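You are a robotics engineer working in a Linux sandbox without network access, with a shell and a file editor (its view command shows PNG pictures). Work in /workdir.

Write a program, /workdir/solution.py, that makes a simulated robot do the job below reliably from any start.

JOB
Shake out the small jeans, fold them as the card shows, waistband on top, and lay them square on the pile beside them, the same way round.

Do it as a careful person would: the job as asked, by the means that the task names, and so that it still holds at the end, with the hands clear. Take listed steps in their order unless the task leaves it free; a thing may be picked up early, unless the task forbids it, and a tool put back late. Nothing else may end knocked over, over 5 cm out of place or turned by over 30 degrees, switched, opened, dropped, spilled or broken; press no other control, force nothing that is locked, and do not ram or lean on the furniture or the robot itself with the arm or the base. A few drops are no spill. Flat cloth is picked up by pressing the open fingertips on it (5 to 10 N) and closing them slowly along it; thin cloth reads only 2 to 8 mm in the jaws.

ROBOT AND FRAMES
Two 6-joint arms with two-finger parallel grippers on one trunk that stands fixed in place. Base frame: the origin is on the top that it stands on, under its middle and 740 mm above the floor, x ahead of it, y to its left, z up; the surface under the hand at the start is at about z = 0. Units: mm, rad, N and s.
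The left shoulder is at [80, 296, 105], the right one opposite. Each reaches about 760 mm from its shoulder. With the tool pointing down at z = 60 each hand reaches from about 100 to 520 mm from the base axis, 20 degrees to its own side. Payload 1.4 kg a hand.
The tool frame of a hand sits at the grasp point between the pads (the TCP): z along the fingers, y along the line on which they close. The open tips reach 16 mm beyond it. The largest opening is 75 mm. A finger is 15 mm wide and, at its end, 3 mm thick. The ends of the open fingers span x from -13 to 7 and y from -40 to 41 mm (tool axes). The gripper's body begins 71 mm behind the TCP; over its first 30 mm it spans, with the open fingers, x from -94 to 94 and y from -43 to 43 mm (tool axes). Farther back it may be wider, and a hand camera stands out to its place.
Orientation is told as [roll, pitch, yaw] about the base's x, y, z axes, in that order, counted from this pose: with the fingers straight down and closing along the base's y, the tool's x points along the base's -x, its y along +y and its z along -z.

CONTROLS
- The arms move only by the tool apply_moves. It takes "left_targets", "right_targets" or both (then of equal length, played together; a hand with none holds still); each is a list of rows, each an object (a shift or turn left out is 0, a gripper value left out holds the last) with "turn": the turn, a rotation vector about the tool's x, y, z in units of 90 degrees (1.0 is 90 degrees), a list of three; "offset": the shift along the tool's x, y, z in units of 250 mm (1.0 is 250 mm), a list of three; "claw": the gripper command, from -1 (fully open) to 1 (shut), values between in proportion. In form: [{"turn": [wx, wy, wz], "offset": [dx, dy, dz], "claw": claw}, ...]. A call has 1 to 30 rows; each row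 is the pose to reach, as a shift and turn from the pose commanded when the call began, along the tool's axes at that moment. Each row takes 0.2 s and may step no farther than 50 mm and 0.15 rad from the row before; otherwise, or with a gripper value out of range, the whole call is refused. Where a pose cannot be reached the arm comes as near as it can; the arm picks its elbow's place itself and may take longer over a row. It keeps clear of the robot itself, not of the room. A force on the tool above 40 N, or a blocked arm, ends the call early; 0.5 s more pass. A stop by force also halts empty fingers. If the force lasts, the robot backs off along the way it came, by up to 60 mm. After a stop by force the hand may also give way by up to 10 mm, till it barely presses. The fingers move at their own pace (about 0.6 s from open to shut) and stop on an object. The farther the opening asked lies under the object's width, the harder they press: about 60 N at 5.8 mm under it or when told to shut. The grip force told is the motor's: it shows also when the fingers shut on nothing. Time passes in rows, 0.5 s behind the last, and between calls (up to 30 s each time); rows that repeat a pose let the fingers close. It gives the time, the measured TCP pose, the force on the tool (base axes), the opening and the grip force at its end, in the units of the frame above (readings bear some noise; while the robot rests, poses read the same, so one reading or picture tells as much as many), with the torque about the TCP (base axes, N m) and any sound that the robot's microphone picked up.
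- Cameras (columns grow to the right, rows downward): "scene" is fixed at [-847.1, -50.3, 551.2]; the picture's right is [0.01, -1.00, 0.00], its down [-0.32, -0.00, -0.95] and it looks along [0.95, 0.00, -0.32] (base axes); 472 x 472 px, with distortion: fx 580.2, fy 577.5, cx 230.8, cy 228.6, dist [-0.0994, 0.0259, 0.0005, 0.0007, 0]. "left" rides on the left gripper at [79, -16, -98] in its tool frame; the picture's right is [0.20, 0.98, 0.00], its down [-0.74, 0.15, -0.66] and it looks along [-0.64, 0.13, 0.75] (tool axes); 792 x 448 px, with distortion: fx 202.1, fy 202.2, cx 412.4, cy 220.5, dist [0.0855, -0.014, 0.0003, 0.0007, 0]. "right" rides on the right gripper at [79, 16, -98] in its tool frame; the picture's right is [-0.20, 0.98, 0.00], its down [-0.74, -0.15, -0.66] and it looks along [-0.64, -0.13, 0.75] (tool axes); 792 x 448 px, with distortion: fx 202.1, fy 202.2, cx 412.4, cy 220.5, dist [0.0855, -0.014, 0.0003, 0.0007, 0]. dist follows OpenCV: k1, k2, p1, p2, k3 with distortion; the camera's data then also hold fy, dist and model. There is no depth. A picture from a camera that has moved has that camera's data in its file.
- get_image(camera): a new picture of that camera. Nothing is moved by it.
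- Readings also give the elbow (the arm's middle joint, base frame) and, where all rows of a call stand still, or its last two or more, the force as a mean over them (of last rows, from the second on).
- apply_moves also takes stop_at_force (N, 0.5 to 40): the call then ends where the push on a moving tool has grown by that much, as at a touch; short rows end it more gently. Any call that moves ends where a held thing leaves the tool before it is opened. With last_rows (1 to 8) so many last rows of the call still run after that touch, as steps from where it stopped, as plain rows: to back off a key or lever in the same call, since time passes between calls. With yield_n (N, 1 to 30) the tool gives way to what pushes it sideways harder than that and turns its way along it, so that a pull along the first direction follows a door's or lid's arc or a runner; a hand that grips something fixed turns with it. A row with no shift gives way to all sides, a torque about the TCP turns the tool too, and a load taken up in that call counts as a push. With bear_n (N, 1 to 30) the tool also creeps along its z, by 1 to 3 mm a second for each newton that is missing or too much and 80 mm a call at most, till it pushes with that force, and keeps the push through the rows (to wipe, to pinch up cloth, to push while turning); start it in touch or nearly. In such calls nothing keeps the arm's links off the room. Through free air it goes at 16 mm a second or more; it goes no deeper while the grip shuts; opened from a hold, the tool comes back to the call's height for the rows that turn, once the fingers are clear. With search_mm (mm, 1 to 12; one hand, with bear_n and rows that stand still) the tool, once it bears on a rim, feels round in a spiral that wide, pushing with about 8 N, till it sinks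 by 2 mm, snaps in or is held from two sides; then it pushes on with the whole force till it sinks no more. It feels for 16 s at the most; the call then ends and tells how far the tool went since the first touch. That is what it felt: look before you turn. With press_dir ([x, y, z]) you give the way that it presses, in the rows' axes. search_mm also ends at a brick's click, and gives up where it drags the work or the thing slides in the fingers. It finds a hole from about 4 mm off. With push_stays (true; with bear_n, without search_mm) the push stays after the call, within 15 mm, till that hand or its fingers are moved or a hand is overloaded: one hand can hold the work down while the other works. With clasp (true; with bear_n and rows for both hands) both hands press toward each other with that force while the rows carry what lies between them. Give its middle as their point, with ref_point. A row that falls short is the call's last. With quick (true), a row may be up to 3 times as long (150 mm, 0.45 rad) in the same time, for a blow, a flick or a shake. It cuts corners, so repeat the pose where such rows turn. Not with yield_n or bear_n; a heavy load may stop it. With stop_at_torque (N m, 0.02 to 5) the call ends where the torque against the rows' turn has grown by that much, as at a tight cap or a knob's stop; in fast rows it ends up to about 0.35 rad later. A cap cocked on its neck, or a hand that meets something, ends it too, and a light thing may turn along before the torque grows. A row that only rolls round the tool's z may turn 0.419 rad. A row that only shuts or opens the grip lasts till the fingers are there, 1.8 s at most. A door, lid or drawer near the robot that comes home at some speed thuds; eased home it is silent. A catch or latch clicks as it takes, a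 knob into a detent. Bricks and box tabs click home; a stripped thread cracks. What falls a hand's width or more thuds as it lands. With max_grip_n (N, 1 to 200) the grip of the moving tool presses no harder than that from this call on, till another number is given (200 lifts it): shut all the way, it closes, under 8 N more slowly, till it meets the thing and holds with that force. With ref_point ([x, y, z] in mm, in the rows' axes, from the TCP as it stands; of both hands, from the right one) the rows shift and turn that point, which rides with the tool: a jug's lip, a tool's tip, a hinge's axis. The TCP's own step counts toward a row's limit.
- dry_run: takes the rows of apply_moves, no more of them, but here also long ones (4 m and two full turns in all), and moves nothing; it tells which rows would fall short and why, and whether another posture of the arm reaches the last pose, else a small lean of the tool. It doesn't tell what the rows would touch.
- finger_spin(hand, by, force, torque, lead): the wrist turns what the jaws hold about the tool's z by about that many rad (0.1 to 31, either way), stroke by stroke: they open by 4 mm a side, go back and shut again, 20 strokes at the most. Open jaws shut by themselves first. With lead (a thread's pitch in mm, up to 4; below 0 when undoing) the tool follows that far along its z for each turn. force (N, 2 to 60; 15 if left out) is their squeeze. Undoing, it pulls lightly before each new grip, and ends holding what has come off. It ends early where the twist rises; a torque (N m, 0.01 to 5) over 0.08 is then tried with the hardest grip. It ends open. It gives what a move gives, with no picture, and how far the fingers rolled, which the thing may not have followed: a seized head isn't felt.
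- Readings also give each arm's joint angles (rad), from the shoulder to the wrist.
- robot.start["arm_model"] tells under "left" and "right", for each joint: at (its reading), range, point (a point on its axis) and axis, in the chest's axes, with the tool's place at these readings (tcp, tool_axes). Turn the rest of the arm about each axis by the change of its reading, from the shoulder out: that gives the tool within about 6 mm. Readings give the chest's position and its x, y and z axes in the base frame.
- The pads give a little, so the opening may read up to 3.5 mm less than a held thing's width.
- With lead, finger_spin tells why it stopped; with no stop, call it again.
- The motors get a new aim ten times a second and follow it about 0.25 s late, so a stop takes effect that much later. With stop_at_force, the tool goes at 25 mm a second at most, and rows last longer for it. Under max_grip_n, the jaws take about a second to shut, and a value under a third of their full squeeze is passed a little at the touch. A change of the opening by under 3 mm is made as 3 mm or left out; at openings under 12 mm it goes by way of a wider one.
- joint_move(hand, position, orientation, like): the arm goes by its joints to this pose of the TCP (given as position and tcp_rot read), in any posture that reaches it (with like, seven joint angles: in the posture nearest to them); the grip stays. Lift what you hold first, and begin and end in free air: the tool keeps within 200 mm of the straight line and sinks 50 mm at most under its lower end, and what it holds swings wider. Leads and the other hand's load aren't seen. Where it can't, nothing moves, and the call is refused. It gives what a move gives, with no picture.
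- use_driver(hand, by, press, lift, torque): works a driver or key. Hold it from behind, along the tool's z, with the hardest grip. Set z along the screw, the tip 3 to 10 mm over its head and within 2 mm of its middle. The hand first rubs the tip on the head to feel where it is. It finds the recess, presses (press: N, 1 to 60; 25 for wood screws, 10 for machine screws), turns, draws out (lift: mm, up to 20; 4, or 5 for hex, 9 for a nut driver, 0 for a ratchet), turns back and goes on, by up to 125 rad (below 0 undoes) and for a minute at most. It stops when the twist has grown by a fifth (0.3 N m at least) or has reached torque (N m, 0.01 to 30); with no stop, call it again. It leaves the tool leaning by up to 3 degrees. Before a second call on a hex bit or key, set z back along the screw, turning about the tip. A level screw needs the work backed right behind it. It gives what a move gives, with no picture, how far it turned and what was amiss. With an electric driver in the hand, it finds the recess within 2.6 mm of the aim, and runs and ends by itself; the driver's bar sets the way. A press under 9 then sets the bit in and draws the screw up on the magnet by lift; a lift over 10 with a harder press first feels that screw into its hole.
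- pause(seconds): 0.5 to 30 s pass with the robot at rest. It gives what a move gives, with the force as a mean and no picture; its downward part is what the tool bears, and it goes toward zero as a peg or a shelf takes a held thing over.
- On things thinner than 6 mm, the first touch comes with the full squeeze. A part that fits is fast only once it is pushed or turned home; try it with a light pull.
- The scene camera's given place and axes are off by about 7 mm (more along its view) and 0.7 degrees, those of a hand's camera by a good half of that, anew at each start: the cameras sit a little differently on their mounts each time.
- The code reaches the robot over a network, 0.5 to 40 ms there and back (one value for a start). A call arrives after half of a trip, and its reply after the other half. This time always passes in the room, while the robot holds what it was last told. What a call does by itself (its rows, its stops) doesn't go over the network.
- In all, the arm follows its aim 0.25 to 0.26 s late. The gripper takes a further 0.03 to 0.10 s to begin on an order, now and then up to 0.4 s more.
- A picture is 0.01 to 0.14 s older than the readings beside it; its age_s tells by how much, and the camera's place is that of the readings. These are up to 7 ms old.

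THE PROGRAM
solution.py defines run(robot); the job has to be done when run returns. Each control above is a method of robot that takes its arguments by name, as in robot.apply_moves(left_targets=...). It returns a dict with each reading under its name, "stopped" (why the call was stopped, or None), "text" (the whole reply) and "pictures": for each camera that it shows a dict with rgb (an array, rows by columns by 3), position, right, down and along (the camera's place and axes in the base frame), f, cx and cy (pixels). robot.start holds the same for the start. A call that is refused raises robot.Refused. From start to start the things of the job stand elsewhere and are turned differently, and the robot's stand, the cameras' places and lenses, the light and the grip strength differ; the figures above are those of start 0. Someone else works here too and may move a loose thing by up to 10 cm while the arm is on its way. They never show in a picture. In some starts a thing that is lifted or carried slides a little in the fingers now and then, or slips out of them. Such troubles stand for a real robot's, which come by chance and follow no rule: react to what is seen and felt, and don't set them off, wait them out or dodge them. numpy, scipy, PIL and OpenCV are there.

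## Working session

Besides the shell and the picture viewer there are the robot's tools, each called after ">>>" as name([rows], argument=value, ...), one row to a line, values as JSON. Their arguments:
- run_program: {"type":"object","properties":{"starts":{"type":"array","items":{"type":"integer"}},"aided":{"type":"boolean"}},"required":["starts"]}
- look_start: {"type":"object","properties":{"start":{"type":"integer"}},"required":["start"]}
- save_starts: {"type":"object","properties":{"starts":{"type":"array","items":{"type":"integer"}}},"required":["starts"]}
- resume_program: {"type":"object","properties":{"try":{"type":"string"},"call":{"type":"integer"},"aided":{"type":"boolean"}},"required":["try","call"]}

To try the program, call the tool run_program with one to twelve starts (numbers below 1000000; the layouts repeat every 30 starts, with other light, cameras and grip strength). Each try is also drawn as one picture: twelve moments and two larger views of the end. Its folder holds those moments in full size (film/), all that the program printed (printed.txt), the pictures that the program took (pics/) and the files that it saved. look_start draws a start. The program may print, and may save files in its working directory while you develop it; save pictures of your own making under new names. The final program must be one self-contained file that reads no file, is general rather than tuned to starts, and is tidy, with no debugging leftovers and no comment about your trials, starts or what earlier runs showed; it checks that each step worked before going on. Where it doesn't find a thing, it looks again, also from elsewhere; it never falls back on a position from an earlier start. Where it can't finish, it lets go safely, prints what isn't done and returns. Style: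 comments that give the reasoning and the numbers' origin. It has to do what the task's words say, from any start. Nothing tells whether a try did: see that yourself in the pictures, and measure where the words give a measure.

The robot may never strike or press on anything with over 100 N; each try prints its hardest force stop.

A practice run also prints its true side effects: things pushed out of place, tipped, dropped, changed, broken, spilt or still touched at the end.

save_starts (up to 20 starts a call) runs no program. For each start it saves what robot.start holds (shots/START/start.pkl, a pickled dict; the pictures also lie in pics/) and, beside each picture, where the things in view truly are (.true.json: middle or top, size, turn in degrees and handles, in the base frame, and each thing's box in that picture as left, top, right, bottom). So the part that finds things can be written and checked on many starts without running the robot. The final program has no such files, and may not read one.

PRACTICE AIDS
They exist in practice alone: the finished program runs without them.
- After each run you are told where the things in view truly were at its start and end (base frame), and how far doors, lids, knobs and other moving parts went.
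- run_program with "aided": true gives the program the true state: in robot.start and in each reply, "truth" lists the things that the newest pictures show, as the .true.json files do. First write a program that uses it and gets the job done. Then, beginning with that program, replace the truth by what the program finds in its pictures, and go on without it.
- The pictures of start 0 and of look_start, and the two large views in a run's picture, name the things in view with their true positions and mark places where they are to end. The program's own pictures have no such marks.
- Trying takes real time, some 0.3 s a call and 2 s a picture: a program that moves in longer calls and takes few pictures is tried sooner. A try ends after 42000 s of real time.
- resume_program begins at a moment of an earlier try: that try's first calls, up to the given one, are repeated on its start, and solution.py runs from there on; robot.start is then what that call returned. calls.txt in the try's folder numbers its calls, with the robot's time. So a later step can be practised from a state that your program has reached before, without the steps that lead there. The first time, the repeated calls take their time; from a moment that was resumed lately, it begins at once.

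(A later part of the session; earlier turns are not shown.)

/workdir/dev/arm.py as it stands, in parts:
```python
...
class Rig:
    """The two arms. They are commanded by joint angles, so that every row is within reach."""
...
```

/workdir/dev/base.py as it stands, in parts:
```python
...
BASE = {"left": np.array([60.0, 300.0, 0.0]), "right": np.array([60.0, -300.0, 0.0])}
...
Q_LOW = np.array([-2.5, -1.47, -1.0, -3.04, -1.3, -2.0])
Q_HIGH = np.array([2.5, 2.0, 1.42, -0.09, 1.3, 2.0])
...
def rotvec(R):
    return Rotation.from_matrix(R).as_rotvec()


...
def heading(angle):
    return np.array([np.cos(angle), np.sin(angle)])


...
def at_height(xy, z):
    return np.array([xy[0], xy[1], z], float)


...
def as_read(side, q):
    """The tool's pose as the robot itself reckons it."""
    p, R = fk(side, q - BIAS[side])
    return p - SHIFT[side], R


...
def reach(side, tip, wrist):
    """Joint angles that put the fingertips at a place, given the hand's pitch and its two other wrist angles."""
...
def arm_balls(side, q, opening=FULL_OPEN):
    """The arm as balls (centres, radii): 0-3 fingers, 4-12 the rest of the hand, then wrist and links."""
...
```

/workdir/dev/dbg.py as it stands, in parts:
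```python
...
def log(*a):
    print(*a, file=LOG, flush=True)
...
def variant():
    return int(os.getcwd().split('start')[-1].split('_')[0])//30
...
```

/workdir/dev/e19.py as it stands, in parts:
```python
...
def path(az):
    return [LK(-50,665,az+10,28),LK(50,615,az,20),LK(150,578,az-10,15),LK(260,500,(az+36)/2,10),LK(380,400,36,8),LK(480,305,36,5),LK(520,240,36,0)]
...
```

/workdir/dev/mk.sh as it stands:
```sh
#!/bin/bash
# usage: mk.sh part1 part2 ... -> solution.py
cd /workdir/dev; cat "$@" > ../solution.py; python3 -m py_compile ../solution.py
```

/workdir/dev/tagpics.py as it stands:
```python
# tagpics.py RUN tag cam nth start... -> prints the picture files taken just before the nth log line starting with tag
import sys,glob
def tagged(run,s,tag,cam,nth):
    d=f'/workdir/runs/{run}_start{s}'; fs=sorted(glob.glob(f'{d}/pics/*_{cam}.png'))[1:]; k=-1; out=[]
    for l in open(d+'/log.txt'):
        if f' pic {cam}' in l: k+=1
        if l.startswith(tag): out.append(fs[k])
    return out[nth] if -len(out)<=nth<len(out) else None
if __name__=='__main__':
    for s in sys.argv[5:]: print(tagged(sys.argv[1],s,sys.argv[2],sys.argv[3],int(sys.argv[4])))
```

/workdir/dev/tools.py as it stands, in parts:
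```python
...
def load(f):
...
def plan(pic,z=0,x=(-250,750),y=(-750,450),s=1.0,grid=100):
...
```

>>> run_program(starts=[3,51,83,105,147,174,200,229,268,271,305,341], aided=true)

```text
start 3: the program ran to its end; ended at 174 s after 99 calls; force stops 0; side effects: none; picture: runs/025_start3/film.png
truly, at the start (base frame, mm): small jeans middle [235.0, -140.0, 19.0], its own corners (two of the hem, then the upper outer ends) [[274.0, -428.0, 10.0], [332.0, -155.0, 5.0], [322.0, -161.0, 8.0], [221.0, -99.0, 2.0]], the middle of its top edge [300.0, -68.0, 3.0], 39% lying open; folded small jeans middle [494.0, -481.0, 64.0], turned -45.0 degrees; folded small jeans middle [484.0, -484.0, 39.0], turned -44.0 degrees; folded small jeans middle [495.0, -481.0, 13.0], turned -46.0 degrees; jeans folding card middle [386.0, 21.0, 133.0], turned -43.0 degrees
truly, at the end (base frame, mm): small jeans middle [477.0, -475.0, 98.0], its own corners (two of the hem, then the upper outer ends) [[508.0, -414.0, 87.0], [482.0, -459.0, 79.0], [533.0, -373.0, 127.0], [552.0, -429.0, 101.0]], the middle of its top edge [603.0, -415.0, 115.0], 25% lying open; folded small jeans middle [494.0, -481.0, 64.0], turned -45.0 degrees; folded small jeans middle [484.0, -484.0, 39.0], turned -44.0 degrees; jeans folding card middle [386.0, 21.0, 133.0], turned -42.0 degrees; folded small jeans middle [495.0, -481.0, 13.0], turned -46.0 degrees

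start 51: the program ran to its end; ended at 171 s after 98 calls; force stops 0; side effects: none; picture: runs/025_start51/film.png
truly, at the start (base frame, mm): small jeans middle [201.0, -65.0, 19.0], its own corners (two of the hem, then the upper outer ends) [[181.0, -355.0, 9.0], [293.0, -100.0, 5.0], [282.0, -103.0, 8.0], [196.0, -22.0, 2.0]], the middle of its top edge [280.0, -8.0, 4.0], 39% lying open; folded small jeans middle [494.0, -481.0, 64.0], turned -45.0 degrees; jeans folding card middle [505.0, -97.0, 133.0], turned -45.0 degrees; folded small jeans middle [484.0, -484.0, 39.0], turned -44.0 degrees; folded small jeans middle [495.0, -481.0, 13.0], turned -46.0 degrees
truly, at the end (base frame, mm): small jeans middle [369.0, -373.0, 42.0], its own corners (two of the hem, then the upper outer ends) [[265.0, -131.0, 22.0], [243.0, -164.0, 15.0], [546.0, -376.0, 98.0], [542.0, -373.0, 84.0]], the middle of its top edge [583.0, -467.0, 94.0], 41% lying open; folded small jeans middle [494.0, -481.0, 64.0], turned -45.0 degrees; folded small jeans middle [484.0, -484.0, 39.0], turned -44.0 degrees; folded small jeans middle [495.0, -481.0, 13.0], turned -46.0 degrees; jeans folding card middle [509.0, -94.0, 133.0], turned -46.0 degrees

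start 83: the program ran to its end; ended at 172 s after 100 calls; force stops 0; side effects: none; picture: runs/025_start83/film.png
truly, at the start (base frame, mm): small jeans middle [217.0, -116.0, 19.0], its own corners (two of the hem, then the upper outer ends) [[184.0, -405.0, 10.0], [308.0, -154.0, 5.0], [296.0, -157.0, 8.0], [213.0, -73.0, 2.0]], the middle of its top edge [298.0, -62.0, 3.0], 39% lying open; folded small jeans middle [494.0, -481.0, 64.0], turned -45.0 degrees; folded small jeans middle [484.0, -484.0, 39.0], turned -44.0 degrees; jeans folding card middle [556.0, -111.0, 133.0], turned -32.0 degrees; folded small jeans middle [495.0, -481.0, 13.0], turned -46.0 degrees
truly, at the end (base frame, mm): small jeans middle [478.0, -474.0, 93.0], its own corners (two of the hem, then the upper outer ends) [[447.0, -440.0, 79.0], [447.0, -496.0, 80.0], [525.0, -374.0, 116.0], [548.0, -395.0, 99.0]], the middle of its top edge [606.0, -449.0, 101.0], 27% lying open; folded small jeans middle [494.0, -481.0, 64.0], turned -45.0 degrees; folded small jeans middle [484.0, -484.0, 39.0], turned -44.0 degrees; folded small jeans middle [495.0, -481.0, 13.0], turned -46.0 degrees

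start 105: the program ran to its end; ended at 174 s after 100 calls; force stops 0; side effects: none; picture: runs/025_start105/film.png
truly, at the start (base frame, mm): small jeans middle [214.0, -73.0, 19.0], its own corners (two of the hem, then the upper outer ends) [[195.0, -364.0, 10.0], [306.0, -107.0, 5.0], [295.0, -111.0, 8.0], [208.0, -31.0, 2.0]], the middle of its top edge [292.0, -16.0, 3.0], 39% lying open; folded small jeans middle [494.0, -481.0, 64.0], turned -45.0 degrees; folded small jeans middle [484.0, -484.0, 39.0], turned -44.0 degrees; folded small jeans middle [495.0, -481.0, 13.0], turned -46.0 degrees; jeans folding card middle [425.0, 17.0, 133.0], turned -55.0 degrees
truly, at the end (base frame, mm): small jeans middle [467.0, -477.0, 95.0], its own corners (two of the hem, then the upper outer ends) [[456.0, -501.0, 79.0], [427.0, -498.0, 79.0], [540.0, -394.0, 117.0], [514.0, -380.0, 114.0]], the middle of its top edge [594.0, -449.0, 81.0], 24% lying open; folded small jeans middle [494.0, -481.0, 64.0], turned -45.0 degrees; jeans folding card middle [428.0, 20.0, 133.0], turned -55.0 degrees; folded small jeans middle [484.0, -484.0, 39.0], turned -44.0 degrees; folded small jeans middle [495.0, -481.0, 13.0], turned -46.0 degrees

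start 147: the program ran to its end; ended at 174 s after 100 calls; force stops 0; side effects: none; picture: runs/025_start147/film.png
truly, at the start (base frame, mm): small jeans middle [196.0, -109.0, 19.0], its own corners (two of the hem, then the upper outer ends) [[179.0, -400.0, 10.0], [289.0, -143.0, 5.0], [277.0, -147.0, 8.0], [190.0, -67.0, 2.0]], the middle of its top edge [274.0, -51.0, 3.0], 39% lying open; folded small jeans middle [494.0, -481.0, 64.0], turned -45.0 degrees; folded small jeans middle [484.0, -484.0, 39.0], turned -44.0 degrees; folded small jeans middle [495.0, -481.0, 13.0], turned -46.0 degrees; jeans folding card middle [436.0, 13.0, 133.0], turned -57.0 degrees
truly, at the end (base frame, mm): small jeans middle [468.0, -472.0, 94.0], its own corners (two of the hem, then the upper outer ends) [[458.0, -504.0, 78.0], [426.0, -496.0, 79.0], [539.0, -386.0, 113.0], [532.0, -385.0, 106.0]], the middle of its top edge [610.0, -453.0, 92.0], 24% lying open; jeans folding card middle [436.0, 13.0, 133.0], turned -57.0 degrees; folded small jeans middle [494.0, -481.0, 64.0], turned -45.0 degrees; folded small jeans middle [484.0, -484.0, 39.0], turned -44.0 degrees; folded small jeans middle [495.0, -481.0, 13.0], turned -46.0 degrees

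start 174: the program ran to its end; ended at 175 s after 101 calls; force stops 0; side effects: none; picture: runs/025_start174/film.png
truly, at the start (base frame, mm): small jeans middle [217.0, -162.0, 19.0], its own corners (two of the hem, then the upper outer ends) [[269.0, -448.0, 10.0], [316.0, -172.0, 5.0], [305.0, -179.0, 8.0], [201.0, -122.0, 2.0]], the middle of its top edge [279.0, -87.0, 3.0], 39% lying open; folded small jeans middle [494.0, -481.0, 64.0], turned -45.0 degrees; jeans folding card middle [530.0, -110.0, 133.0], turned -50.0 degrees; folded small jeans middle [484.0, -484.0, 39.0], turned -44.0 degrees; folded small jeans middle [495.0, -481.0, 13.0], turned -46.0 degrees
truly, at the end (base frame, mm): small jeans middle [474.0, -485.0, 92.0], its own corners (two of the hem, then the upper outer ends) [[447.0, -510.0, 82.0], [436.0, -477.0, 79.0], [531.0, -386.0, 117.0], [506.0, -402.0, 105.0]], the middle of its top edge [604.0, -454.0, 96.0], 25% lying open; folded small jeans middle [494.0, -481.0, 64.0], turned -45.0 degrees; folded small jeans middle [484.0, -484.0, 39.0], turned -44.0 degrees; folded small jeans middle [495.0, -481.0, 13.0], turned -46.0 degrees; jeans folding card middle [530.0, -110.0, 133.0], turned -50.0 degrees

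start 200: the program ran to its end; ended at 177 s after 99 calls; force stops 0; side effects: none; picture: runs/025_start200/film.png
truly, at the start (base frame, mm): small jeans middle [297.0, -219.0, 19.0], its own corners (two of the hem, then the upper outer ends) [[271.0, -509.0, 10.0], [389.0, -256.0, 5.0], [377.0, -259.0, 8.0], [292.0, -177.0, 2.0]], the middle of its top edge [377.0, -164.0, 3.0], 39% lying open; jeans folding card middle [536.0, -94.0, 133.0], turned -43.0 degrees; folded small jeans middle [529.0, -516.0, 64.0], turned -45.0 degrees; folded small jeans middle [520.0, -519.0, 39.0], turned -44.0 degrees; folded small jeans middle [531.0, -516.0, 13.0], turned -46.0 degrees
truly, at the end (base frame, mm): small jeans middle [472.0, -478.0, 71.0], its own corners (two of the hem, then the upper outer ends) [[288.0, -226.0, 11.0], [545.0, -530.0, 85.0], [548.0, -396.0, 102.0], [573.0, -496.0, 100.0]], the middle of its top edge [627.0, -447.0, 100.0], 43% lying open; folded small jeans middle [530.0, -516.0, 64.0], turned -45.0 degrees; folded small jeans middle [520.0, -519.0, 39.0], turned -44.0 degrees; folded small jeans middle [531.0, -516.0, 13.0], turned -46.0 degrees; jeans folding card middle [536.0, -94.0, 133.0], turned -43.0 degrees

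start 229: the program ran to its end; ended at 178 s after 100 calls; force stops 0; side effects: none; picture: runs/025_start229/film.png
truly, at the start (base frame, mm): small jeans middle [221.0, -106.0, 19.0], its own corners (two of the hem, then the upper outer ends) [[202.0, -396.0, 10.0], [314.0, -140.0, 5.0], [302.0, -144.0, 8.0], [215.0, -63.0, 2.0]], the middle of its top edge [299.0, -48.0, 3.0], 39% lying open; folded small jeans middle [494.0, -481.0, 64.0], turned -45.0 degrees; folded small jeans middle [484.0, -484.0, 39.0], turned -44.0 degrees; jeans folding card middle [399.0, 42.0, 133.0], turned -39.0 degrees; folded small jeans middle [495.0, -481.0, 13.0], turned -46.0 degrees
truly, at the end (base frame, mm): small jeans middle [440.0, -432.0, 74.0], its own corners (two of the hem, then the upper outer ends) [[440.0, -526.0, 79.0], [394.0, -251.0, 2.0], [552.0, -366.0, 118.0], [540.0, -402.0, 109.0]], the middle of its top edge [594.0, -463.0, 96.0], 36% lying open; folded small jeans middle [494.0, -481.0, 64.0], turned -45.0 degrees; jeans folding card middle [401.0, 25.0, 133.0], turned -41.0 degrees; folded small jeans middle [484.0, -484.0, 39.0], turned -44.0 degrees; folded small jeans middle [495.0, -481.0, 13.0], turned -46.0 degrees

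start 268: the program ran to its end; ended at 174 s after 100 calls; force stops 0; side effects: none; picture: runs/025_start268/film.png
truly, at the start (base frame, mm): small jeans middle [241.0, -109.0, 19.0], its own corners (two of the hem, then the upper outer ends) [[214.0, -399.0, 10.0], [333.0, -146.0, 5.0], [321.0, -149.0, 8.0], [236.0, -67.0, 2.0]], the middle of its top edge [321.0, -54.0, 3.0], 39% lying open; folded small jeans middle [494.0, -481.0, 64.0], turned -45.0 degrees; folded small jeans middle [484.0, -484.0, 39.0], turned -44.0 degrees; jeans folding card middle [411.0, 52.0, 133.0], turned -36.0 degrees; folded small jeans middle [495.0, -481.0, 13.0], turned -46.0 degrees
truly, at the end (base frame, mm): small jeans middle [491.0, -471.0, 94.0], its own corners (two of the hem, then the upper outer ends) [[496.0, -533.0, 79.0], [404.0, -475.0, 79.0], [534.0, -371.0, 127.0], [539.0, -391.0, 98.0]], the middle of its top edge [599.0, -432.0, 100.0], 23% lying open; jeans folding card middle [404.0, 41.0, 133.0], turned -34.0 degrees; folded small jeans middle [494.0, -481.0, 64.0], turned -45.0 degrees; folded small jeans middle [484.0, -484.0, 39.0], turned -44.0 degrees; folded small jeans middle [495.0, -481.0, 13.0], turned -46.0 degrees

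start 271: the program ran to its end; ended at 62 s after 24 calls; force stops 0; side effects: kid jeans is still touched; picture: runs/025_start271/film.png
truly, at the start (base frame, mm): small jeans middle [201.0, -115.0, 19.0], its own corners (two of the hem, then the upper outer ends) [[120.0, -395.0, 10.0], [284.0, -168.0, 5.0], [272.0, -169.0, 8.0], [204.0, -72.0, 2.0]], the middle of its top edge [290.0, -75.0, 3.0], 39% lying open; folded small jeans middle [494.0, -481.0, 64.0], turned -45.0 degrees; folded small jeans middle [484.0, -484.0, 39.0], turned -44.0 degrees; folded small jeans middle [495.0, -481.0, 13.0], turned -46.0 degrees; jeans folding card middle [471.0, 2.0, 133.0], turned -45.0 degrees
truly, at the end (base frame, mm): small jeans middle [177.0, -166.0, 23.0], its own corners (two of the hem, then the upper outer ends) [[120.0, -395.0, 9.0], [79.0, -378.0, 70.0], [271.0, -171.0, 12.0], [204.0, -72.0, 2.0]], the middle of its top edge [290.0, -76.0, 4.0], 39% lying open; folded small jeans middle [484.0, -484.0, 39.0], turned -44.0 degrees; folded small jeans middle [494.0, -481.0, 64.0], turned -45.0 degrees; folded small jeans middle [495.0, -481.0, 13.0], turned -46.0 degrees
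crash

start 305: the program ran to its end; ended at 176 s after 101 calls; force stops 0; side effects: none; picture: runs/025_start305/film.png
truly, at the start (base frame, mm): small jeans middle [214.0, -103.0, 19.0], its own corners (two of the hem, then the upper outer ends) [[251.0, -392.0, 10.0], [312.0, -119.0, 5.0], [301.0, -125.0, 8.0], [200.0, -63.0, 2.0]], the middle of its top edge [280.0, -31.0, 3.0], 39% lying open; folded small jeans middle [494.0, -481.0, 64.0], turned -45.0 degrees; folded small jeans middle [484.0, -484.0, 39.0], turned -44.0 degrees; folded small jeans middle [495.0, -481.0, 13.0], turned -46.0 degrees; jeans folding card middle [491.0, -3.0, 133.0], turned -49.0 degrees
truly, at the end (base frame, mm): small jeans middle [454.0, -485.0, 83.0], its own corners (two of the hem, then the upper outer ends) [[522.0, -445.0, 79.0], [534.0, -475.0, 85.0], [557.0, -417.0, 137.0], [538.0, -440.0, 108.0]], the middle of its top edge [564.0, -429.0, 120.0], 27% lying open; folded small jeans middle [494.0, -481.0, 64.0], turned -45.0 degrees; jeans folding card middle [490.0, -5.0, 133.0], turned -49.0 degrees; folded small jeans middle [484.0, -484.0, 39.0], turned -44.0 degrees

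start 341: the program ran to its end; ended at 175 s after 100 calls; force stops 0; side effects: none; picture: runs/025_start341/film.png
truly, at the start (base frame, mm): small jeans middle [210.0, -84.0, 19.0], its own corners (two of the hem, then the upper outer ends) [[161.0, -371.0, 10.0], [299.0, -128.0, 5.0], [287.0, -130.0, 8.0], [209.0, -41.0, 2.0]], the middle of its top edge [294.0, -35.0, 3.0], 39% lying open; folded small jeans middle [494.0, -481.0, 64.0], turned -45.0 degrees; jeans folding card middle [552.0, -133.0, 133.0], turned -48.0 degrees; folded small jeans middle [484.0, -484.0, 39.0], turned -44.0 degrees; folded small jeans middle [495.0, -481.0, 13.0], turned -46.0 degrees
truly, at the end (base frame, mm): small jeans middle [392.0, -391.0, 50.0], its own corners (two of the hem, then the upper outer ends) [[276.0, -181.0, 8.0], [358.0, -148.0, 14.0], [530.0, -375.0, 109.0], [565.0, -424.0, 79.0]], the middle of its top edge [585.0, -393.0, 99.0], 42% lying open; folded small jeans middle [494.0, -481.0, 64.0], turned -45.0 degrees; folded small jeans middle [484.0, -484.0, 39.0], turned -44.0 degrees; folded small jeans middle [495.0, -481.0, 13.0], turned -46.0 degrees
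```

```bash
cd /workdir; SS="3 51 83 105 147 174 200 229 268 305 341"; K=3 S=0.8 B=-20,520,160 python3 dev/pv.py 025 "S free:0" L $SS; cat > dev/sm.py <<'E'
import sys,re,ast,numpy as np
run=sys.argv[1]
for s in sys.argv[2:]:
    out=[s]
    for l in open(f'/workdir/runs/{run}_start{s}/log.txt'):
        if l.startswith('HELD'): out.append(re.sub(r'HELD | err.*\n','',l))
        if l.startswith('LAY'): out.append('LAY'+l.split()[1][:-2])
        if l.startswith('PAR'): out.append(l.strip())
        if l.startswith('S '):
            tag=l.split()[1]; a=re.findall(r'-?\d+',l[l.index('tip'):]); a=np.array(a[:26],int); tip,hA,hB,B,A,n=a[:18].reshape(6,3); c=a[18:26].reshape(4,2)
            f=lambda v:'/'.join(map(str,v))
            if tag.startswith(('hang','mid','end')): out.append(f'{tag[:4]}:{f(n-tip)}')
            if tag.startswith('free'): out.append(f'free n-B {f(n-B)} A-B {f(A-B)} hems {f((hA-hB)[:2])}')
    print(*out)
E
python3 dev/sm.py 025 $SS; tail -3 runs/025_start271/log.txt | cut -c1-200; grep "move t" runs/025_start271/log.txt | tail -1
```

```text
3 PAR 18 17 35 7.9 B 2.9 LAY174 both 7.0 hang:28/46/4 mid:63/31/0 end0:-18/77/-27 mid:44/65/1 end1:-17/86/-19 mid:45/66/-1 end2:-20/89/-17 free n-B -8/79/-26 A-B 18/44/-34 hems 69/-56 all 13.0
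51 PAR 18 17 35 8.2 B 2.7 LAY223 both 8.6 hang:62/41/-35 mid:11/83/-66 end1:37/101/-23 mid:8/86/-64 end2:26/106/-18 mid:7/90/-62 end3:31/104/-15 free n-B 44/93/0 A-B 0/5/-21 hems -31/22 all 5.5
83 PAR 18 17 35 8.8 B 2.9 LAY199 both 4.4 hang:26/91/-54 mid:47/77/-52 end2:24/109/-8 mid:48/79/-49 end3:25/92/22 mid:57/64/-60 end0:25/98/19 free n-B 33/92/32 A-B -8/28/-20 hems -40/-150 all 8.8
105 PAR 18 17 35 5.8 B 3.5 LAY219 both 6.7 hang:68/17/-24 mid:45/68/-55 end3:-2/103/-25 mid:32/89/-36 end0:0/105/-25 mid:29/90/-32 end1:-1/103/-25 free n-B 12/95/-13 A-B -8/-20/-7 hems -35/-11 all 9.0
147 PAR 18 22 35 8.4 B 3.1 LAY213 both 6.2 hang:62/37/-49 mid:56/59/-60 end0:18/106/-24 mid:15/93/-42 end1:12/108/-24 mid:23/92/-40 end2:0/109/-24 free n-B 23/101/-10 A-B -7/-2/-13 hems -33/35 all 10.1
174 PAR 18 22 35 5.0 B 4.2 LAY221 both 7.6 hang:60/3/-16 mid:61/46/-36 end1:1/88/-15 mid:54/58/-31 end2:-8/89/-11 mid:51/62/-29 end3:-3/87/-15 free n-B 14/96/-28 A-B 11/-11/-16 hems -50/45 all 8.4
200 PAR 18 22 35 8.1 B 3.1 LAY148 both 6.5 hang:22/84/-45 mid:65/59/-32 end2:7/93/-21 mid:23/84/-27 end3:-6/85/-23 mid:12/86/-30 end0:-7/85/-16 free n-B -2/90/-25 A-B 55/66/-36 hems 41/-108 all 7.4
229 PAR 18 22 35 6.3 B 3.8 LAY193 both 8.2 hang:4/81/-53 mid:14/92/-41 end3:6/109/-15 mid:-5/99/-31 end0:15/111/-19 mid:-10/101/-32 end1:21/108/-24 free n-B 33/100/-3 A-B 21/25/-14 hems -82/-36 all 7.8
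268 PAR 18 26 35 8.8 B 2.8 LAY203 both 8.8 hang:27/52/-9 mid:55/54/-25 end0:-9/81/-27 mid:38/71/-23 end1:-3/82/-29 mid:36/72/-26 end2:-6/85/-25 free n-B 0/88/-33 A-B 8/16/-35 hems -28/122 all 14.7
305 PAR 18 26 35 6.8 B 3.4 LAY183 both 8.1 hang:8/12/20 mid:24/41/19 end2:-29/30/-8 mid:23/45/19 end3:-29/32/-16 mid:21/49/18 end0:-28/34/-13 free n-B -12/27/-32 A-B 9/20/-38 hems -19/-111 all 9.0
341 PAR 18 26 35 7.0 B 3.2 LAY176 both 6.8 hang:15/37/20 mid:47/34/17 end3:-34/50/-12 mid:34/49/18 end0:-34/49/-14 mid:31/50/19 end1:-35/50/-14 free n-B -22/50/-24 A-B 7/48/-39 hems 42/-84 all 8.4
    raise Trouble(fault)
<run_path>.Trouble: a pose was out of reach

24 move t 62.0 wall 381 | tip [99, -385, 60] F [0.4, 1.2, 0.9] w 5.8  right hand out of reach, approached as far as the arm can: row 6 (row 6: the arm would meet the robot's body; short by 19.0 mm and 0.052 rad)
```

View /workdir/tmp/a.png

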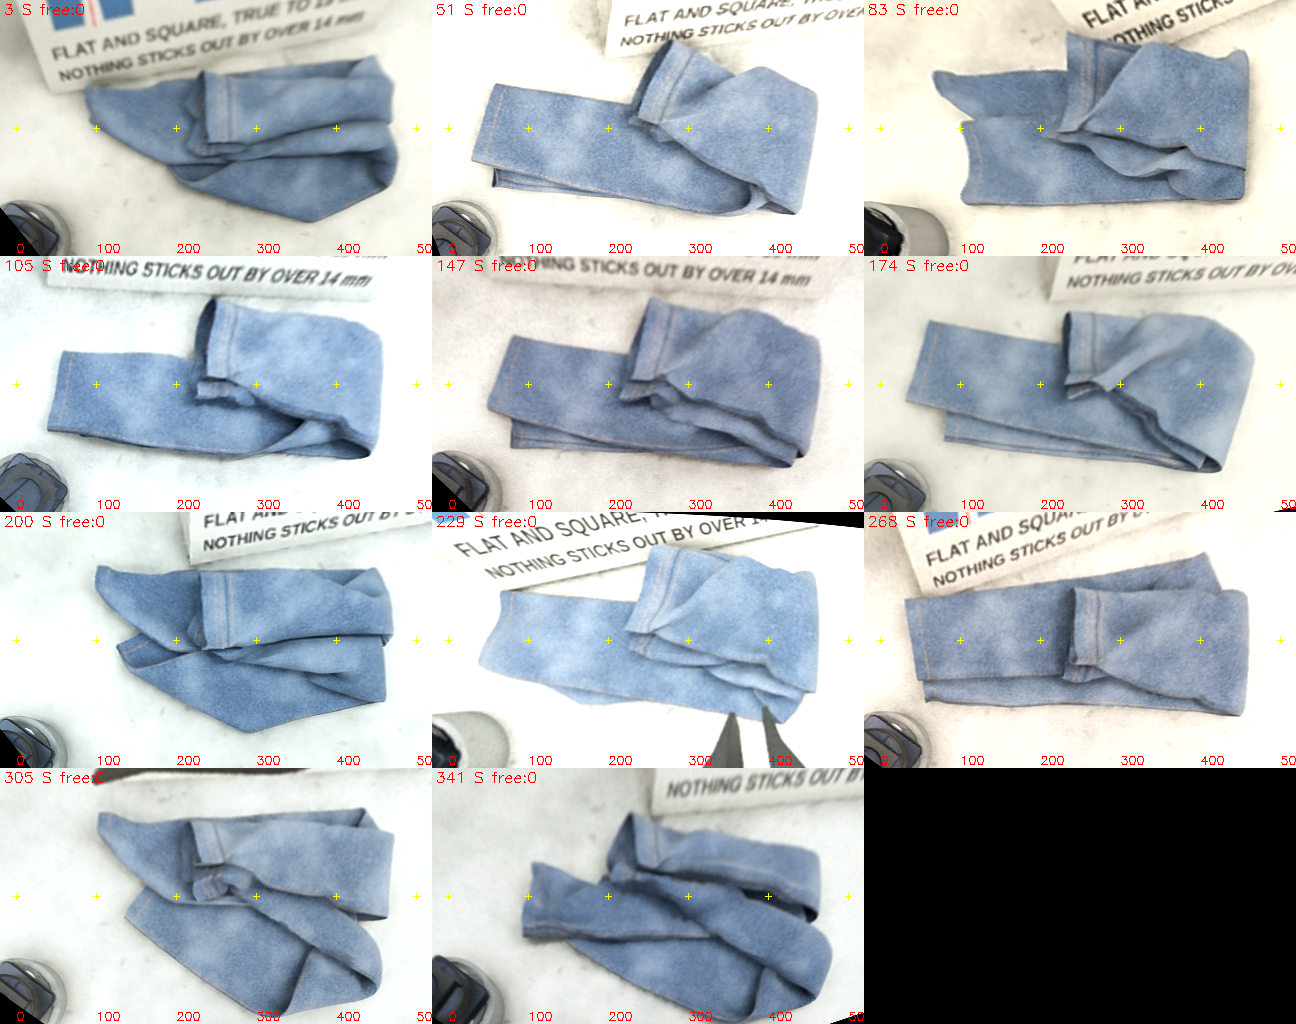

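```bash
cd /workdir; SS="3 51 83 105 147 174 200 229 268 305 341"; for s in $SS; do echo $s $(grep -h "^HANG\|^LAY\|^CORNER" runs/025_start$s/log.txt | sed 's/\], \[/][/g; s/, /,/g'); done;  WH=330,260 S=0.9 K=4 python3 dev/zoom.py 025 "LAY:0:left:400/-80/20" $SS
```

```text
3 CORNER est-true [-5.7 1.8] HANG [[5,4,-1][46,-8,-197][26,-8,-102]] 2.7 LAY 174.0 [[461,-130,22][472,-127,22][438,43,2][467,-23,5]] 0.4
51 CORNER est-true [-2.3 3. ] HANG [[1,1,-9][43,-28,-202][29,-11,-106]] 2.3 LAY 223.0 [[460,-131,24][469,-125,19][414,91,10][441,-21,6]] 0.38
83 CORNER est-true [-6.3 2.4] HANG [[-2,9,-3][28,-18,-202][22,-6,-106]] 2.4 LAY 199.0 [[460,-131,25][463,-127,23][443,71,2][453,-24,4]] 0.43
105 CORNER est-true [-2.5 2. ] HANG [[0,6,-7][24,-25,-203][20,-11,-109]] 3.5 LAY 219.0 [[461,-131,24][467,-125,21][445,93,8][455,-20,6]] 0.42
147 CORNER est-true [-3.4 1.3] HANG [[-2,2,-10][38,-27,-205][22,-15,-110]] 3.1 LAY 213.0 [[460,-132,24][471,-126,21][432,83,3][450,-22,5]] 0.4
174 CORNER est-true [-0.5 -0.1] HANG [[8,1,-7][39,20,-186][18,18,-87]] 3.9 LAY 221.0 [[462,-131,25][475,-132,30][433,84,9][453,-32,7]] 0.4
200 CORNER est-true [-6.6 6.4] HANG [[-2,10,-1][49,8,-198][27,7,-102]] 2.8 LAY 148.0 [[462,-130,24][467,-128,21][403,4,2][474,-31,15]] 0.4
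229 CORNER est-true [-3.5 1. ] HANG [[0,5,-7][38,-20,-201][26,-5,-105]] 3.4 LAY 193.0 [[461,-130,25][470,-124,22][434,64,1][459,-18,6]] 0.38
268 CORNER est-true [-1.3 5.4] HANG [[0,0,-12][36,17,-209][20,17,-110]] 2.8 LAY 203.0 [[459,-131,24][467,-131,27][418,64,3][446,-26,7]] 0.39
305 CORNER est-true [-0.8 4.3] HANG [[2,-2,0][41,-7,-200][26,-4,-103]] 3.4 LAY 183.0 [[461,-130,26][474,-127,26][435,50,2][464,-23,6]] 0.4
341 CORNER est-true [-4. 0.4] HANG [[6,-2,-6][22,-46,-203][20,-31,-108]] 3.2 LAY 176.0 [[461,-131,24][474,-127,23][429,42,2][466,-22,8]] 0.39
```

View /workdir/tmp/a.png

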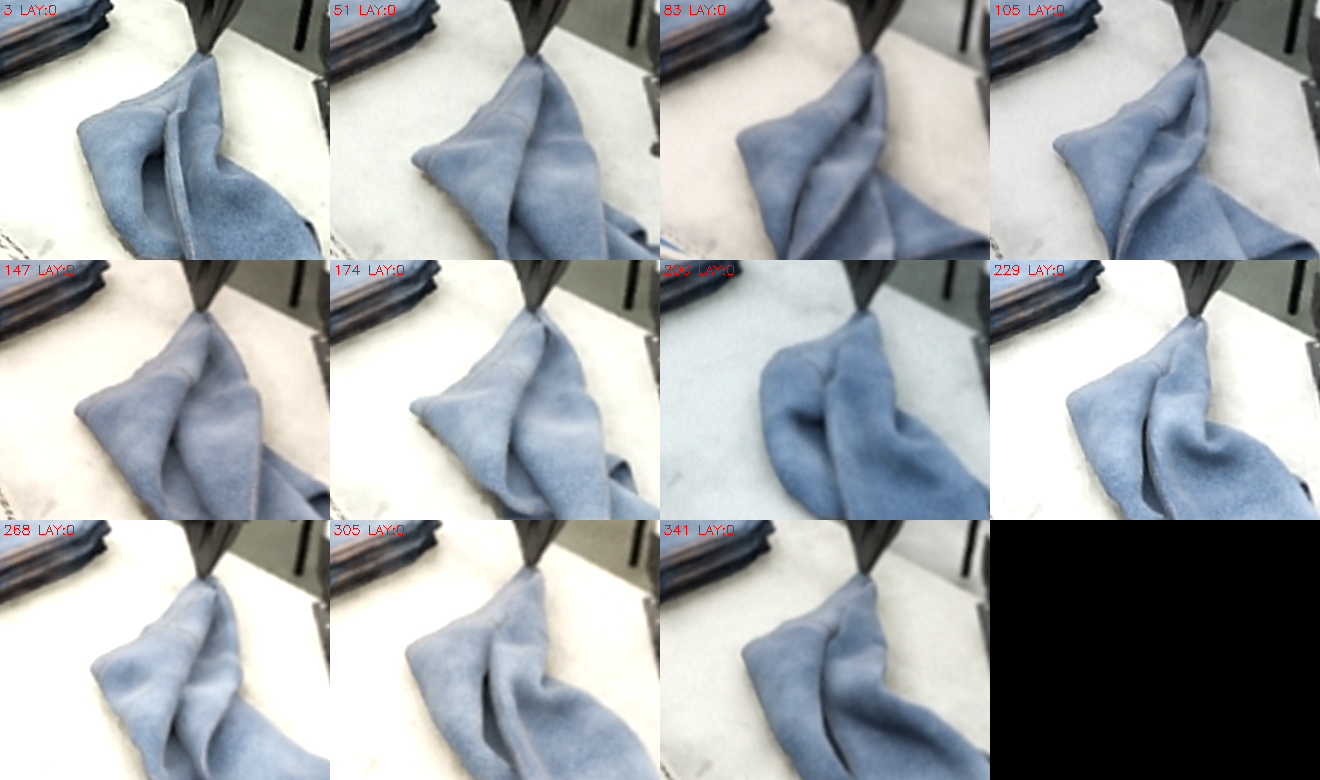

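```bash
cd /workdir && grep -h "plan lay" runs/025_start{3,51,83,105,200,305,341}/log.txt | awk 'NR%2==1' | cut -c1-250; head -c 600 runs/025_start271/calls.txt; cat > tmp/t.py <<'E'
exec(open('/workdir/dev/tools.py').read()); exec(open('/workdir/dev/plan.py').read())
sys.path.insert(0,'/workdir/dev')
from tagpics import tagged
for d in sorted(glob.glob('runs/02[45]_start*')):
    run,s=d[5:8],d.split('start')[1]; f=tagged(run,s,'HELD all','right',0) or tagged(run,s,'  trouble a pose','right',0)
    if not f: continue
    q=load(f)['joints']; b,r=arm_balls('right',q,12.); own=np.linalg.norm(b[:13,None]-b[None,20:],axis=-1)-r[:13,None]-r[20:]
    k=np.unravel_index(own.argmin(),own.shape); print(run,s,q.round(2),own.min().round(),k[0],k[1]+20,(b[11]-BASE['right']).round(),np.hypot(*(b[11]-BASE['right'])[:2]).round())
E
python3 tmp/t.py
```

```text
 plan lay right 3.4 tip err [0, 0, 0, 0, 0, 0, 0] axes err [[12, 5, 13], [15, 11, 18], [6, 5, 4], [3, 15, 15], [1, 3, 3], [3, 5, 6], [1, 7, 7]]
 plan lay right 3.3 tip err [0, 0, 0, 0, 0, 0, 0] axes err [[10, 5, 11], [14, 11, 17], [6, 5, 3], [3, 15, 15], [1, 3, 3], [3, 5, 6], [1, 7, 7]]
 plan lay right 3.6 tip err [0, 0, 0, 0, 0, 0, 0] axes err [[12, 6, 13], [16, 11, 19], [6, 6, 3], [3, 15, 15], [1, 3, 3], [3, 5, 6], [1, 8, 8]]
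 plan lay right 3.6 tip err [0, 0, 0, 0, 0, 0, 0] axes err [[11, 6, 13], [16, 10, 19], [6, 6, 3], [3, 14, 15], [1, 2, 3], [3, 5, 6], [1, 8, 8]]
 plan lay right 3.7 tip err [0, 0, 0, 0, 0, 0, 0] axes err [[14, 6, 15], [16, 11, 19], [6, 6, 4], [2, 14, 14], [1, 2, 3], [3, 5, 6], [1, 8, 8]]
 plan lay right 3.5 tip err [0, 0, 0, 0, 0, 0, 0] axes err [[13, 6, 14], [15, 10, 18], [6, 5, 3], [2, 14, 14], [1, 2, 2], [3, 5, 6], [1, 7, 7]]
 plan lay right 3.3 tip err [0, 0, 0, 0, 0, 0, 0] axes err [[11, 5, 12], [15, 11, 18], [6, 5, 4], [3, 15, 15], [1, 3, 3], [3, 5, 5], [1, 7, 7]]
1 5.0 s apply_moves
2 8.6 s apply_moves
3 8.6 s get_image
4 10.6 s apply_moves
5 10.6 s get_image
6 14.4 s apply_moves
7 14.4 s get_image
8 17.0 s apply_moves
9 17.0 s get_image
10 21.1 s apply_moves
11 26.1 s apply_moves
12 26.1 s get_image
13 27.5 s apply_moves
14 27.5 s get_image
15 30.5 s apply_moves
16 30.5 s get_image
17 34.8 s apply_moves
18 34.8 s get_image
19 44.9 s apply_moves
20 50.7 s apply_moves
21 51.9 s apply_moves
22 53.6 s apply_moves
23 60.3 s apply_moves
24 62.0 s apply_moves
024 112 [ 1.   -0.19  0.86 -1.11  0.33  0.21] 67.0 11 24 [ 62. 135.  72.] 149.0
024 144 [ 0.93 -0.3   0.94 -1.09  0.26  0.19] 45.0 11 24 [ 55. 113.  73.] 126.0
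024 175 [ 1.05 -0.35  0.97 -1.02  0.29  0.33] 38.0 11 24 [ 23. 116.  75.] 119.0
024 190 [ 1.09 -0.25  0.89 -1.11  0.33  0.3 ] 69.0 11 24 [ 40. 145.  73.] 151.0
024 210 [ 1.   -0.22  0.88 -1.05  0.29  0.24] 55.0 11 24 [ 50. 127.  76.] 137.0
024 248 [ 1.05 -0.33  0.94 -1.06  0.26  0.34] 54.0 11 24 [ 28. 133.  77.] 136.0
024 282 [ 1.05 -0.38  0.98 -1.04  0.27  0.34] 41.0 11 24 [ 22. 120.  76.] 122.0
024 318 [ 1.04 -0.27  0.9  -1.14  0.31  0.3 ] 73.0 11 24 [ 48. 147.  75.] 155.0
024 352 [ 1.05 -0.19  0.86 -1.09  0.35  0.27] 67.0 11 24 [ 49. 140.  72.] 149.0
024 42 [ 0.95 -0.23  0.89 -1.1   0.23  0.26] 65.0 11 24 [ 54. 136.  75.] 147.0
024 78 [ 1.13 -0.39  0.97 -1.06  0.35  0.41] 54.0 11 24 [ 17. 134.  75.] 135.0
024 8 [ 1.09 -0.36  0.96 -1.05  0.27  0.38] 51.0 11 24 [ 19. 131.  77.] 132.0
025 105 [ 1.08 -0.04  0.72 -1.14  0.37  0.3 ] 116.0 11 24 [ 68. 187.  73.] 199.0
025 147 [ 1.02 -0.04  0.73 -1.13  0.31  0.27] 108.0 11 24 [ 74. 176.  73.] 191.0
025 174 [ 1.03 -0.05  0.74 -1.1   0.34  0.28] 103.0 11 24 [ 70. 172.  73.] 185.0
025 200 [ 0.99 -0.07  0.75 -1.16  0.33  0.26] 109.0 11 24 [ 81. 173.  71.] 191.0
025 229 [ 0.93  0.    0.69 -1.13  0.28  0.15] 110.0 11 24 [102. 164.  74.] 193.0
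025 268 [ 1.08 -0.14  0.81 -1.12  0.35  0.27] 87.0 11 24 [ 57. 160.  74.] 170.0
025 3 [ 1.   -0.08  0.76 -1.09  0.3   0.25] 92.0 11 24 [ 69. 160.  75.] 174.0
025 305 [ 1.08 -0.08  0.73 -1.13  0.27  0.34] 114.0 11 24 [ 56. 189.  78.] 197.0
025 341 [ 0.99  0.04  0.66 -1.09  0.3   0.3 ] 121.0 11 24 [ 81. 187.  72.] 203.0
025 51 [ 0.94  0.    0.7  -1.13  0.27  0.1 ] 104.0 11 24 [102. 157.  74.] 187.0
025 83 [ 1.03 -0.05  0.74 -1.14  0.37  0.29] 110.0 11 24 [ 75. 177.  70.] 192.0
```

```bash
cd /workdir && cat > dev/e20.py <<'E'

@guarded
def run(robot):
    import re
    rig=Rig(robot); rng=np.random.default_rng(variant()); out=[]; p0,R0=rig.sent['right']; t0=time.time()
    while len(out)<70 and time.time()-t0<60:
        az=rng.uniform(-1.6,1.7); z=rng.choice([-10,10,60,150,300]); w=np.array([rng.uniform(-1.3,.3),rng.uniform(-.6,.6),rng.choice([rng.uniform(-.6,.6),rng.uniform(-1.9,1.9)])])
        q=reach('right',np.array([BASE['right']+at_height(heading(az)*r,z) for r in np.linspace(340,110,30)]),np.tile(w,(30,1)))
        ok=np.cumprod(((q>Q_LOW)&(q<Q_HIGH)).all(1)).astype(bool); q=q[ok]
        if len(q)<14: continue
        op=rng.choice([5.,75.])
        rows=[{"offset":(R0.T@(p-p0)/250).tolist(),"turn":(rotvec(R0.T@R)/(np.pi/2)).tolist(),"claw":1-2*op/75} for a in q for p,R in [as_read('right',a)]]
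        try: text=robot.dry_run(right_targets=rows)['text']
        except robot.Refused as e: text='REFUSED '+str(e)
        out.append((q,op,text))
    pickle.dump(out,open('dry.pkl','wb'))
E
bash dev/mk.sh base.py plan.py arm.py vis.py see.py view.py cal.py dbg.py e20.py
```

```text
(no output)
```

>>> run_program(starts=[8,38,68,98], aided=true)

```text
start 8: the program ran to its end; ended at 1 s after 70 calls; force stops 0; side effects: none; picture: runs/026_start8/film.png
truly, at the start (base frame, mm): small jeans middle [217.0, -124.0, 19.0], its own corners (two of the hem, then the upper outer ends) [[230.0, -415.0, 10.0], [313.0, -148.0, 5.0], [301.0, -153.0, 8.0], [206.0, -82.0, 2.0]], the middle of its top edge [288.0, -58.0, 3.0], 39% lying open; folded small jeans middle [529.0, -516.0, 64.0], turned -45.0 degrees; folded small jeans middle [520.0, -519.0, 39.0], turned -44.0 degrees; jeans folding card middle [588.0, -82.0, 133.0], turned -44.0 degrees; folded small jeans middle [531.0, -516.0, 13.0], turned -46.0 degrees
truly, at the end (base frame, mm): small jeans middle [217.0, -124.0, 19.0], its own corners (two of the hem, then the upper outer ends) [[230.0, -415.0, 10.0], [313.0, -148.0, 5.0], [301.0, -153.0, 8.0], [206.0, -82.0, 2.0]], the middle of its top edge [288.0, -58.0, 3.0], 39% lying open; folded small jeans middle [529.0, -516.0, 64.0], turned -45.0 degrees; folded small jeans middle [520.0, -519.0, 39.0], turned -44.0 degrees; jeans folding card middle [588.0, -82.0, 133.0], turned -44.0 degrees; folded small jeans middle [531.0, -516.0, 13.0], turned -46.0 degrees

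start 38: the program ran to its end; ended at 3 s after 70 calls; force stops 0; side effects: none; picture: runs/026_start38/film.png
truly, at the start (base frame, mm): small jeans middle [217.0, -124.0, 19.0], its own corners (two of the hem, then the upper outer ends) [[230.0, -415.0, 10.0], [313.0, -148.0, 5.0], [301.0, -153.0, 8.0], [206.0, -82.0, 2.0]], the middle of its top edge [288.0, -58.0, 3.0], 39% lying open; folded small jeans middle [529.0, -516.0, 64.0], turned -45.0 degrees; folded small jeans middle [520.0, -519.0, 39.0], turned -44.0 degrees; jeans folding card middle [588.0, -82.0, 133.0], turned -44.0 degrees; folded small jeans middle [531.0, -516.0, 13.0], turned -46.0 degrees
truly, at the end (base frame, mm): small jeans middle [217.0, -124.0, 19.0], its own corners (two of the hem, then the upper outer ends) [[230.0, -415.0, 10.0], [313.0, -148.0, 5.0], [301.0, -153.0, 8.0], [206.0, -82.0, 2.0]], the middle of its top edge [288.0, -58.0, 3.0], 39% lying open; folded small jeans middle [529.0, -516.0, 64.0], turned -45.0 degrees; folded small jeans middle [520.0, -519.0, 39.0], turned -44.0 degrees; jeans folding card middle [588.0, -82.0, 133.0], turned -44.0 degrees; folded small jeans middle [531.0, -516.0, 13.0], turned -46.0 degrees

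start 68: the program ran to its end; ended at 2 s after 70 calls; force stops 0; side effects: none; picture: runs/026_start68/film.png
truly, at the start (base frame, mm): small jeans middle [217.0, -124.0, 19.0], its own corners (two of the hem, then the upper outer ends) [[230.0, -415.0, 10.0], [313.0, -148.0, 5.0], [301.0, -153.0, 8.0], [206.0, -82.0, 2.0]], the middle of its top edge [288.0, -58.0, 3.0], 39% lying open; folded small jeans middle [529.0, -516.0, 64.0], turned -45.0 degrees; folded small jeans middle [520.0, -519.0, 39.0], turned -44.0 degrees; jeans folding card middle [588.0, -82.0, 133.0], turned -44.0 degrees; folded small jeans middle [531.0, -516.0, 13.0], turned -46.0 degrees
truly, at the end (base frame, mm): small jeans middle [217.0, -124.0, 19.0], its own corners (two of the hem, then the upper outer ends) [[230.0, -415.0, 10.0], [313.0, -148.0, 5.0], [301.0, -153.0, 8.0], [206.0, -82.0, 2.0]], the middle of its top edge [288.0, -58.0, 3.0], 39% lying open; folded small jeans middle [529.0, -516.0, 64.0], turned -45.0 degrees; folded small jeans middle [520.0, -519.0, 39.0], turned -44.0 degrees; jeans folding card middle [588.0, -82.0, 133.0], turned -44.0 degrees; folded small jeans middle [531.0, -516.0, 13.0], turned -46.0 degrees

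start 98: the program ran to its end; ended at 2 s after 70 calls; force stops 0; side effects: none; picture: runs/026_start98/film.png
truly, at the start (base frame, mm): small jeans middle [217.0, -124.0, 19.0], its own corners (two of the hem, then the upper outer ends) [[230.0, -415.0, 10.0], [313.0, -148.0, 5.0], [301.0, -153.0, 8.0], [206.0, -82.0, 2.0]], the middle of its top edge [288.0, -58.0, 3.0], 39% lying open; folded small jeans middle [529.0, -516.0, 64.0], turned -45.0 degrees; folded small jeans middle [520.0, -519.0, 39.0], turned -44.0 degrees; jeans folding card middle [588.0, -82.0, 133.0], turned -44.0 degrees; folded small jeans middle [531.0, -516.0, 13.0], turned -46.0 degrees
truly, at the end (base frame, mm): small jeans middle [217.0, -124.0, 19.0], its own corners (two of the hem, then the upper outer ends) [[230.0, -415.0, 10.0], [313.0, -148.0, 5.0], [301.0, -153.0, 8.0], [206.0, -82.0, 2.0]], the middle of its top edge [288.0, -58.0, 3.0], 39% lying open; folded small jeans middle [529.0, -516.0, 64.0], turned -45.0 degrees; folded small jeans middle [520.0, -519.0, 39.0], turned -44.0 degrees; jeans folding card middle [588.0, -82.0, 133.0], turned -44.0 degrees; folded small jeans middle [531.0, -516.0, 13.0], turned -46.0 degrees
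```

```bash
cd /workdir && cat > tmp/t.py <<'E'
exec(open('/workdir/dev/tools.py').read()); exec(open('/workdir/dev/plan.py').read())
import re,collections
data=sum((pickle.load(open(f,'rb')) for f in glob.glob('runs/026*/dry.pkl')),[])
print(data[0][2][:500]); print(collections.Counter(re.sub(r'[\d.]+','',t)[:60] for q,o,t in data).most_common(5))
E
python3 tmp/t.py
```

```text
right hand would fall short: row 26, 27, 28, 29, 30 (row 26: the arm would meet the robot's body; short by 5.0 mm and 0.017 rad; no clear posture reaches the last pose from here; it does with the tool turned by [0.244, 0.087, -0.017] rad about the base axes)
[('every row is in reach', 102), ('right hand would fall short: row , , ,  (row : the arm would', 22), ('right hand would fall short: row , , , , , , , , , , , , , ,', 19), ('right hand would fall short: row , , , , ,  (row : the arm w', 19), ('right hand would fall short: row , , , ,  (row : the arm wou', 15)]
```

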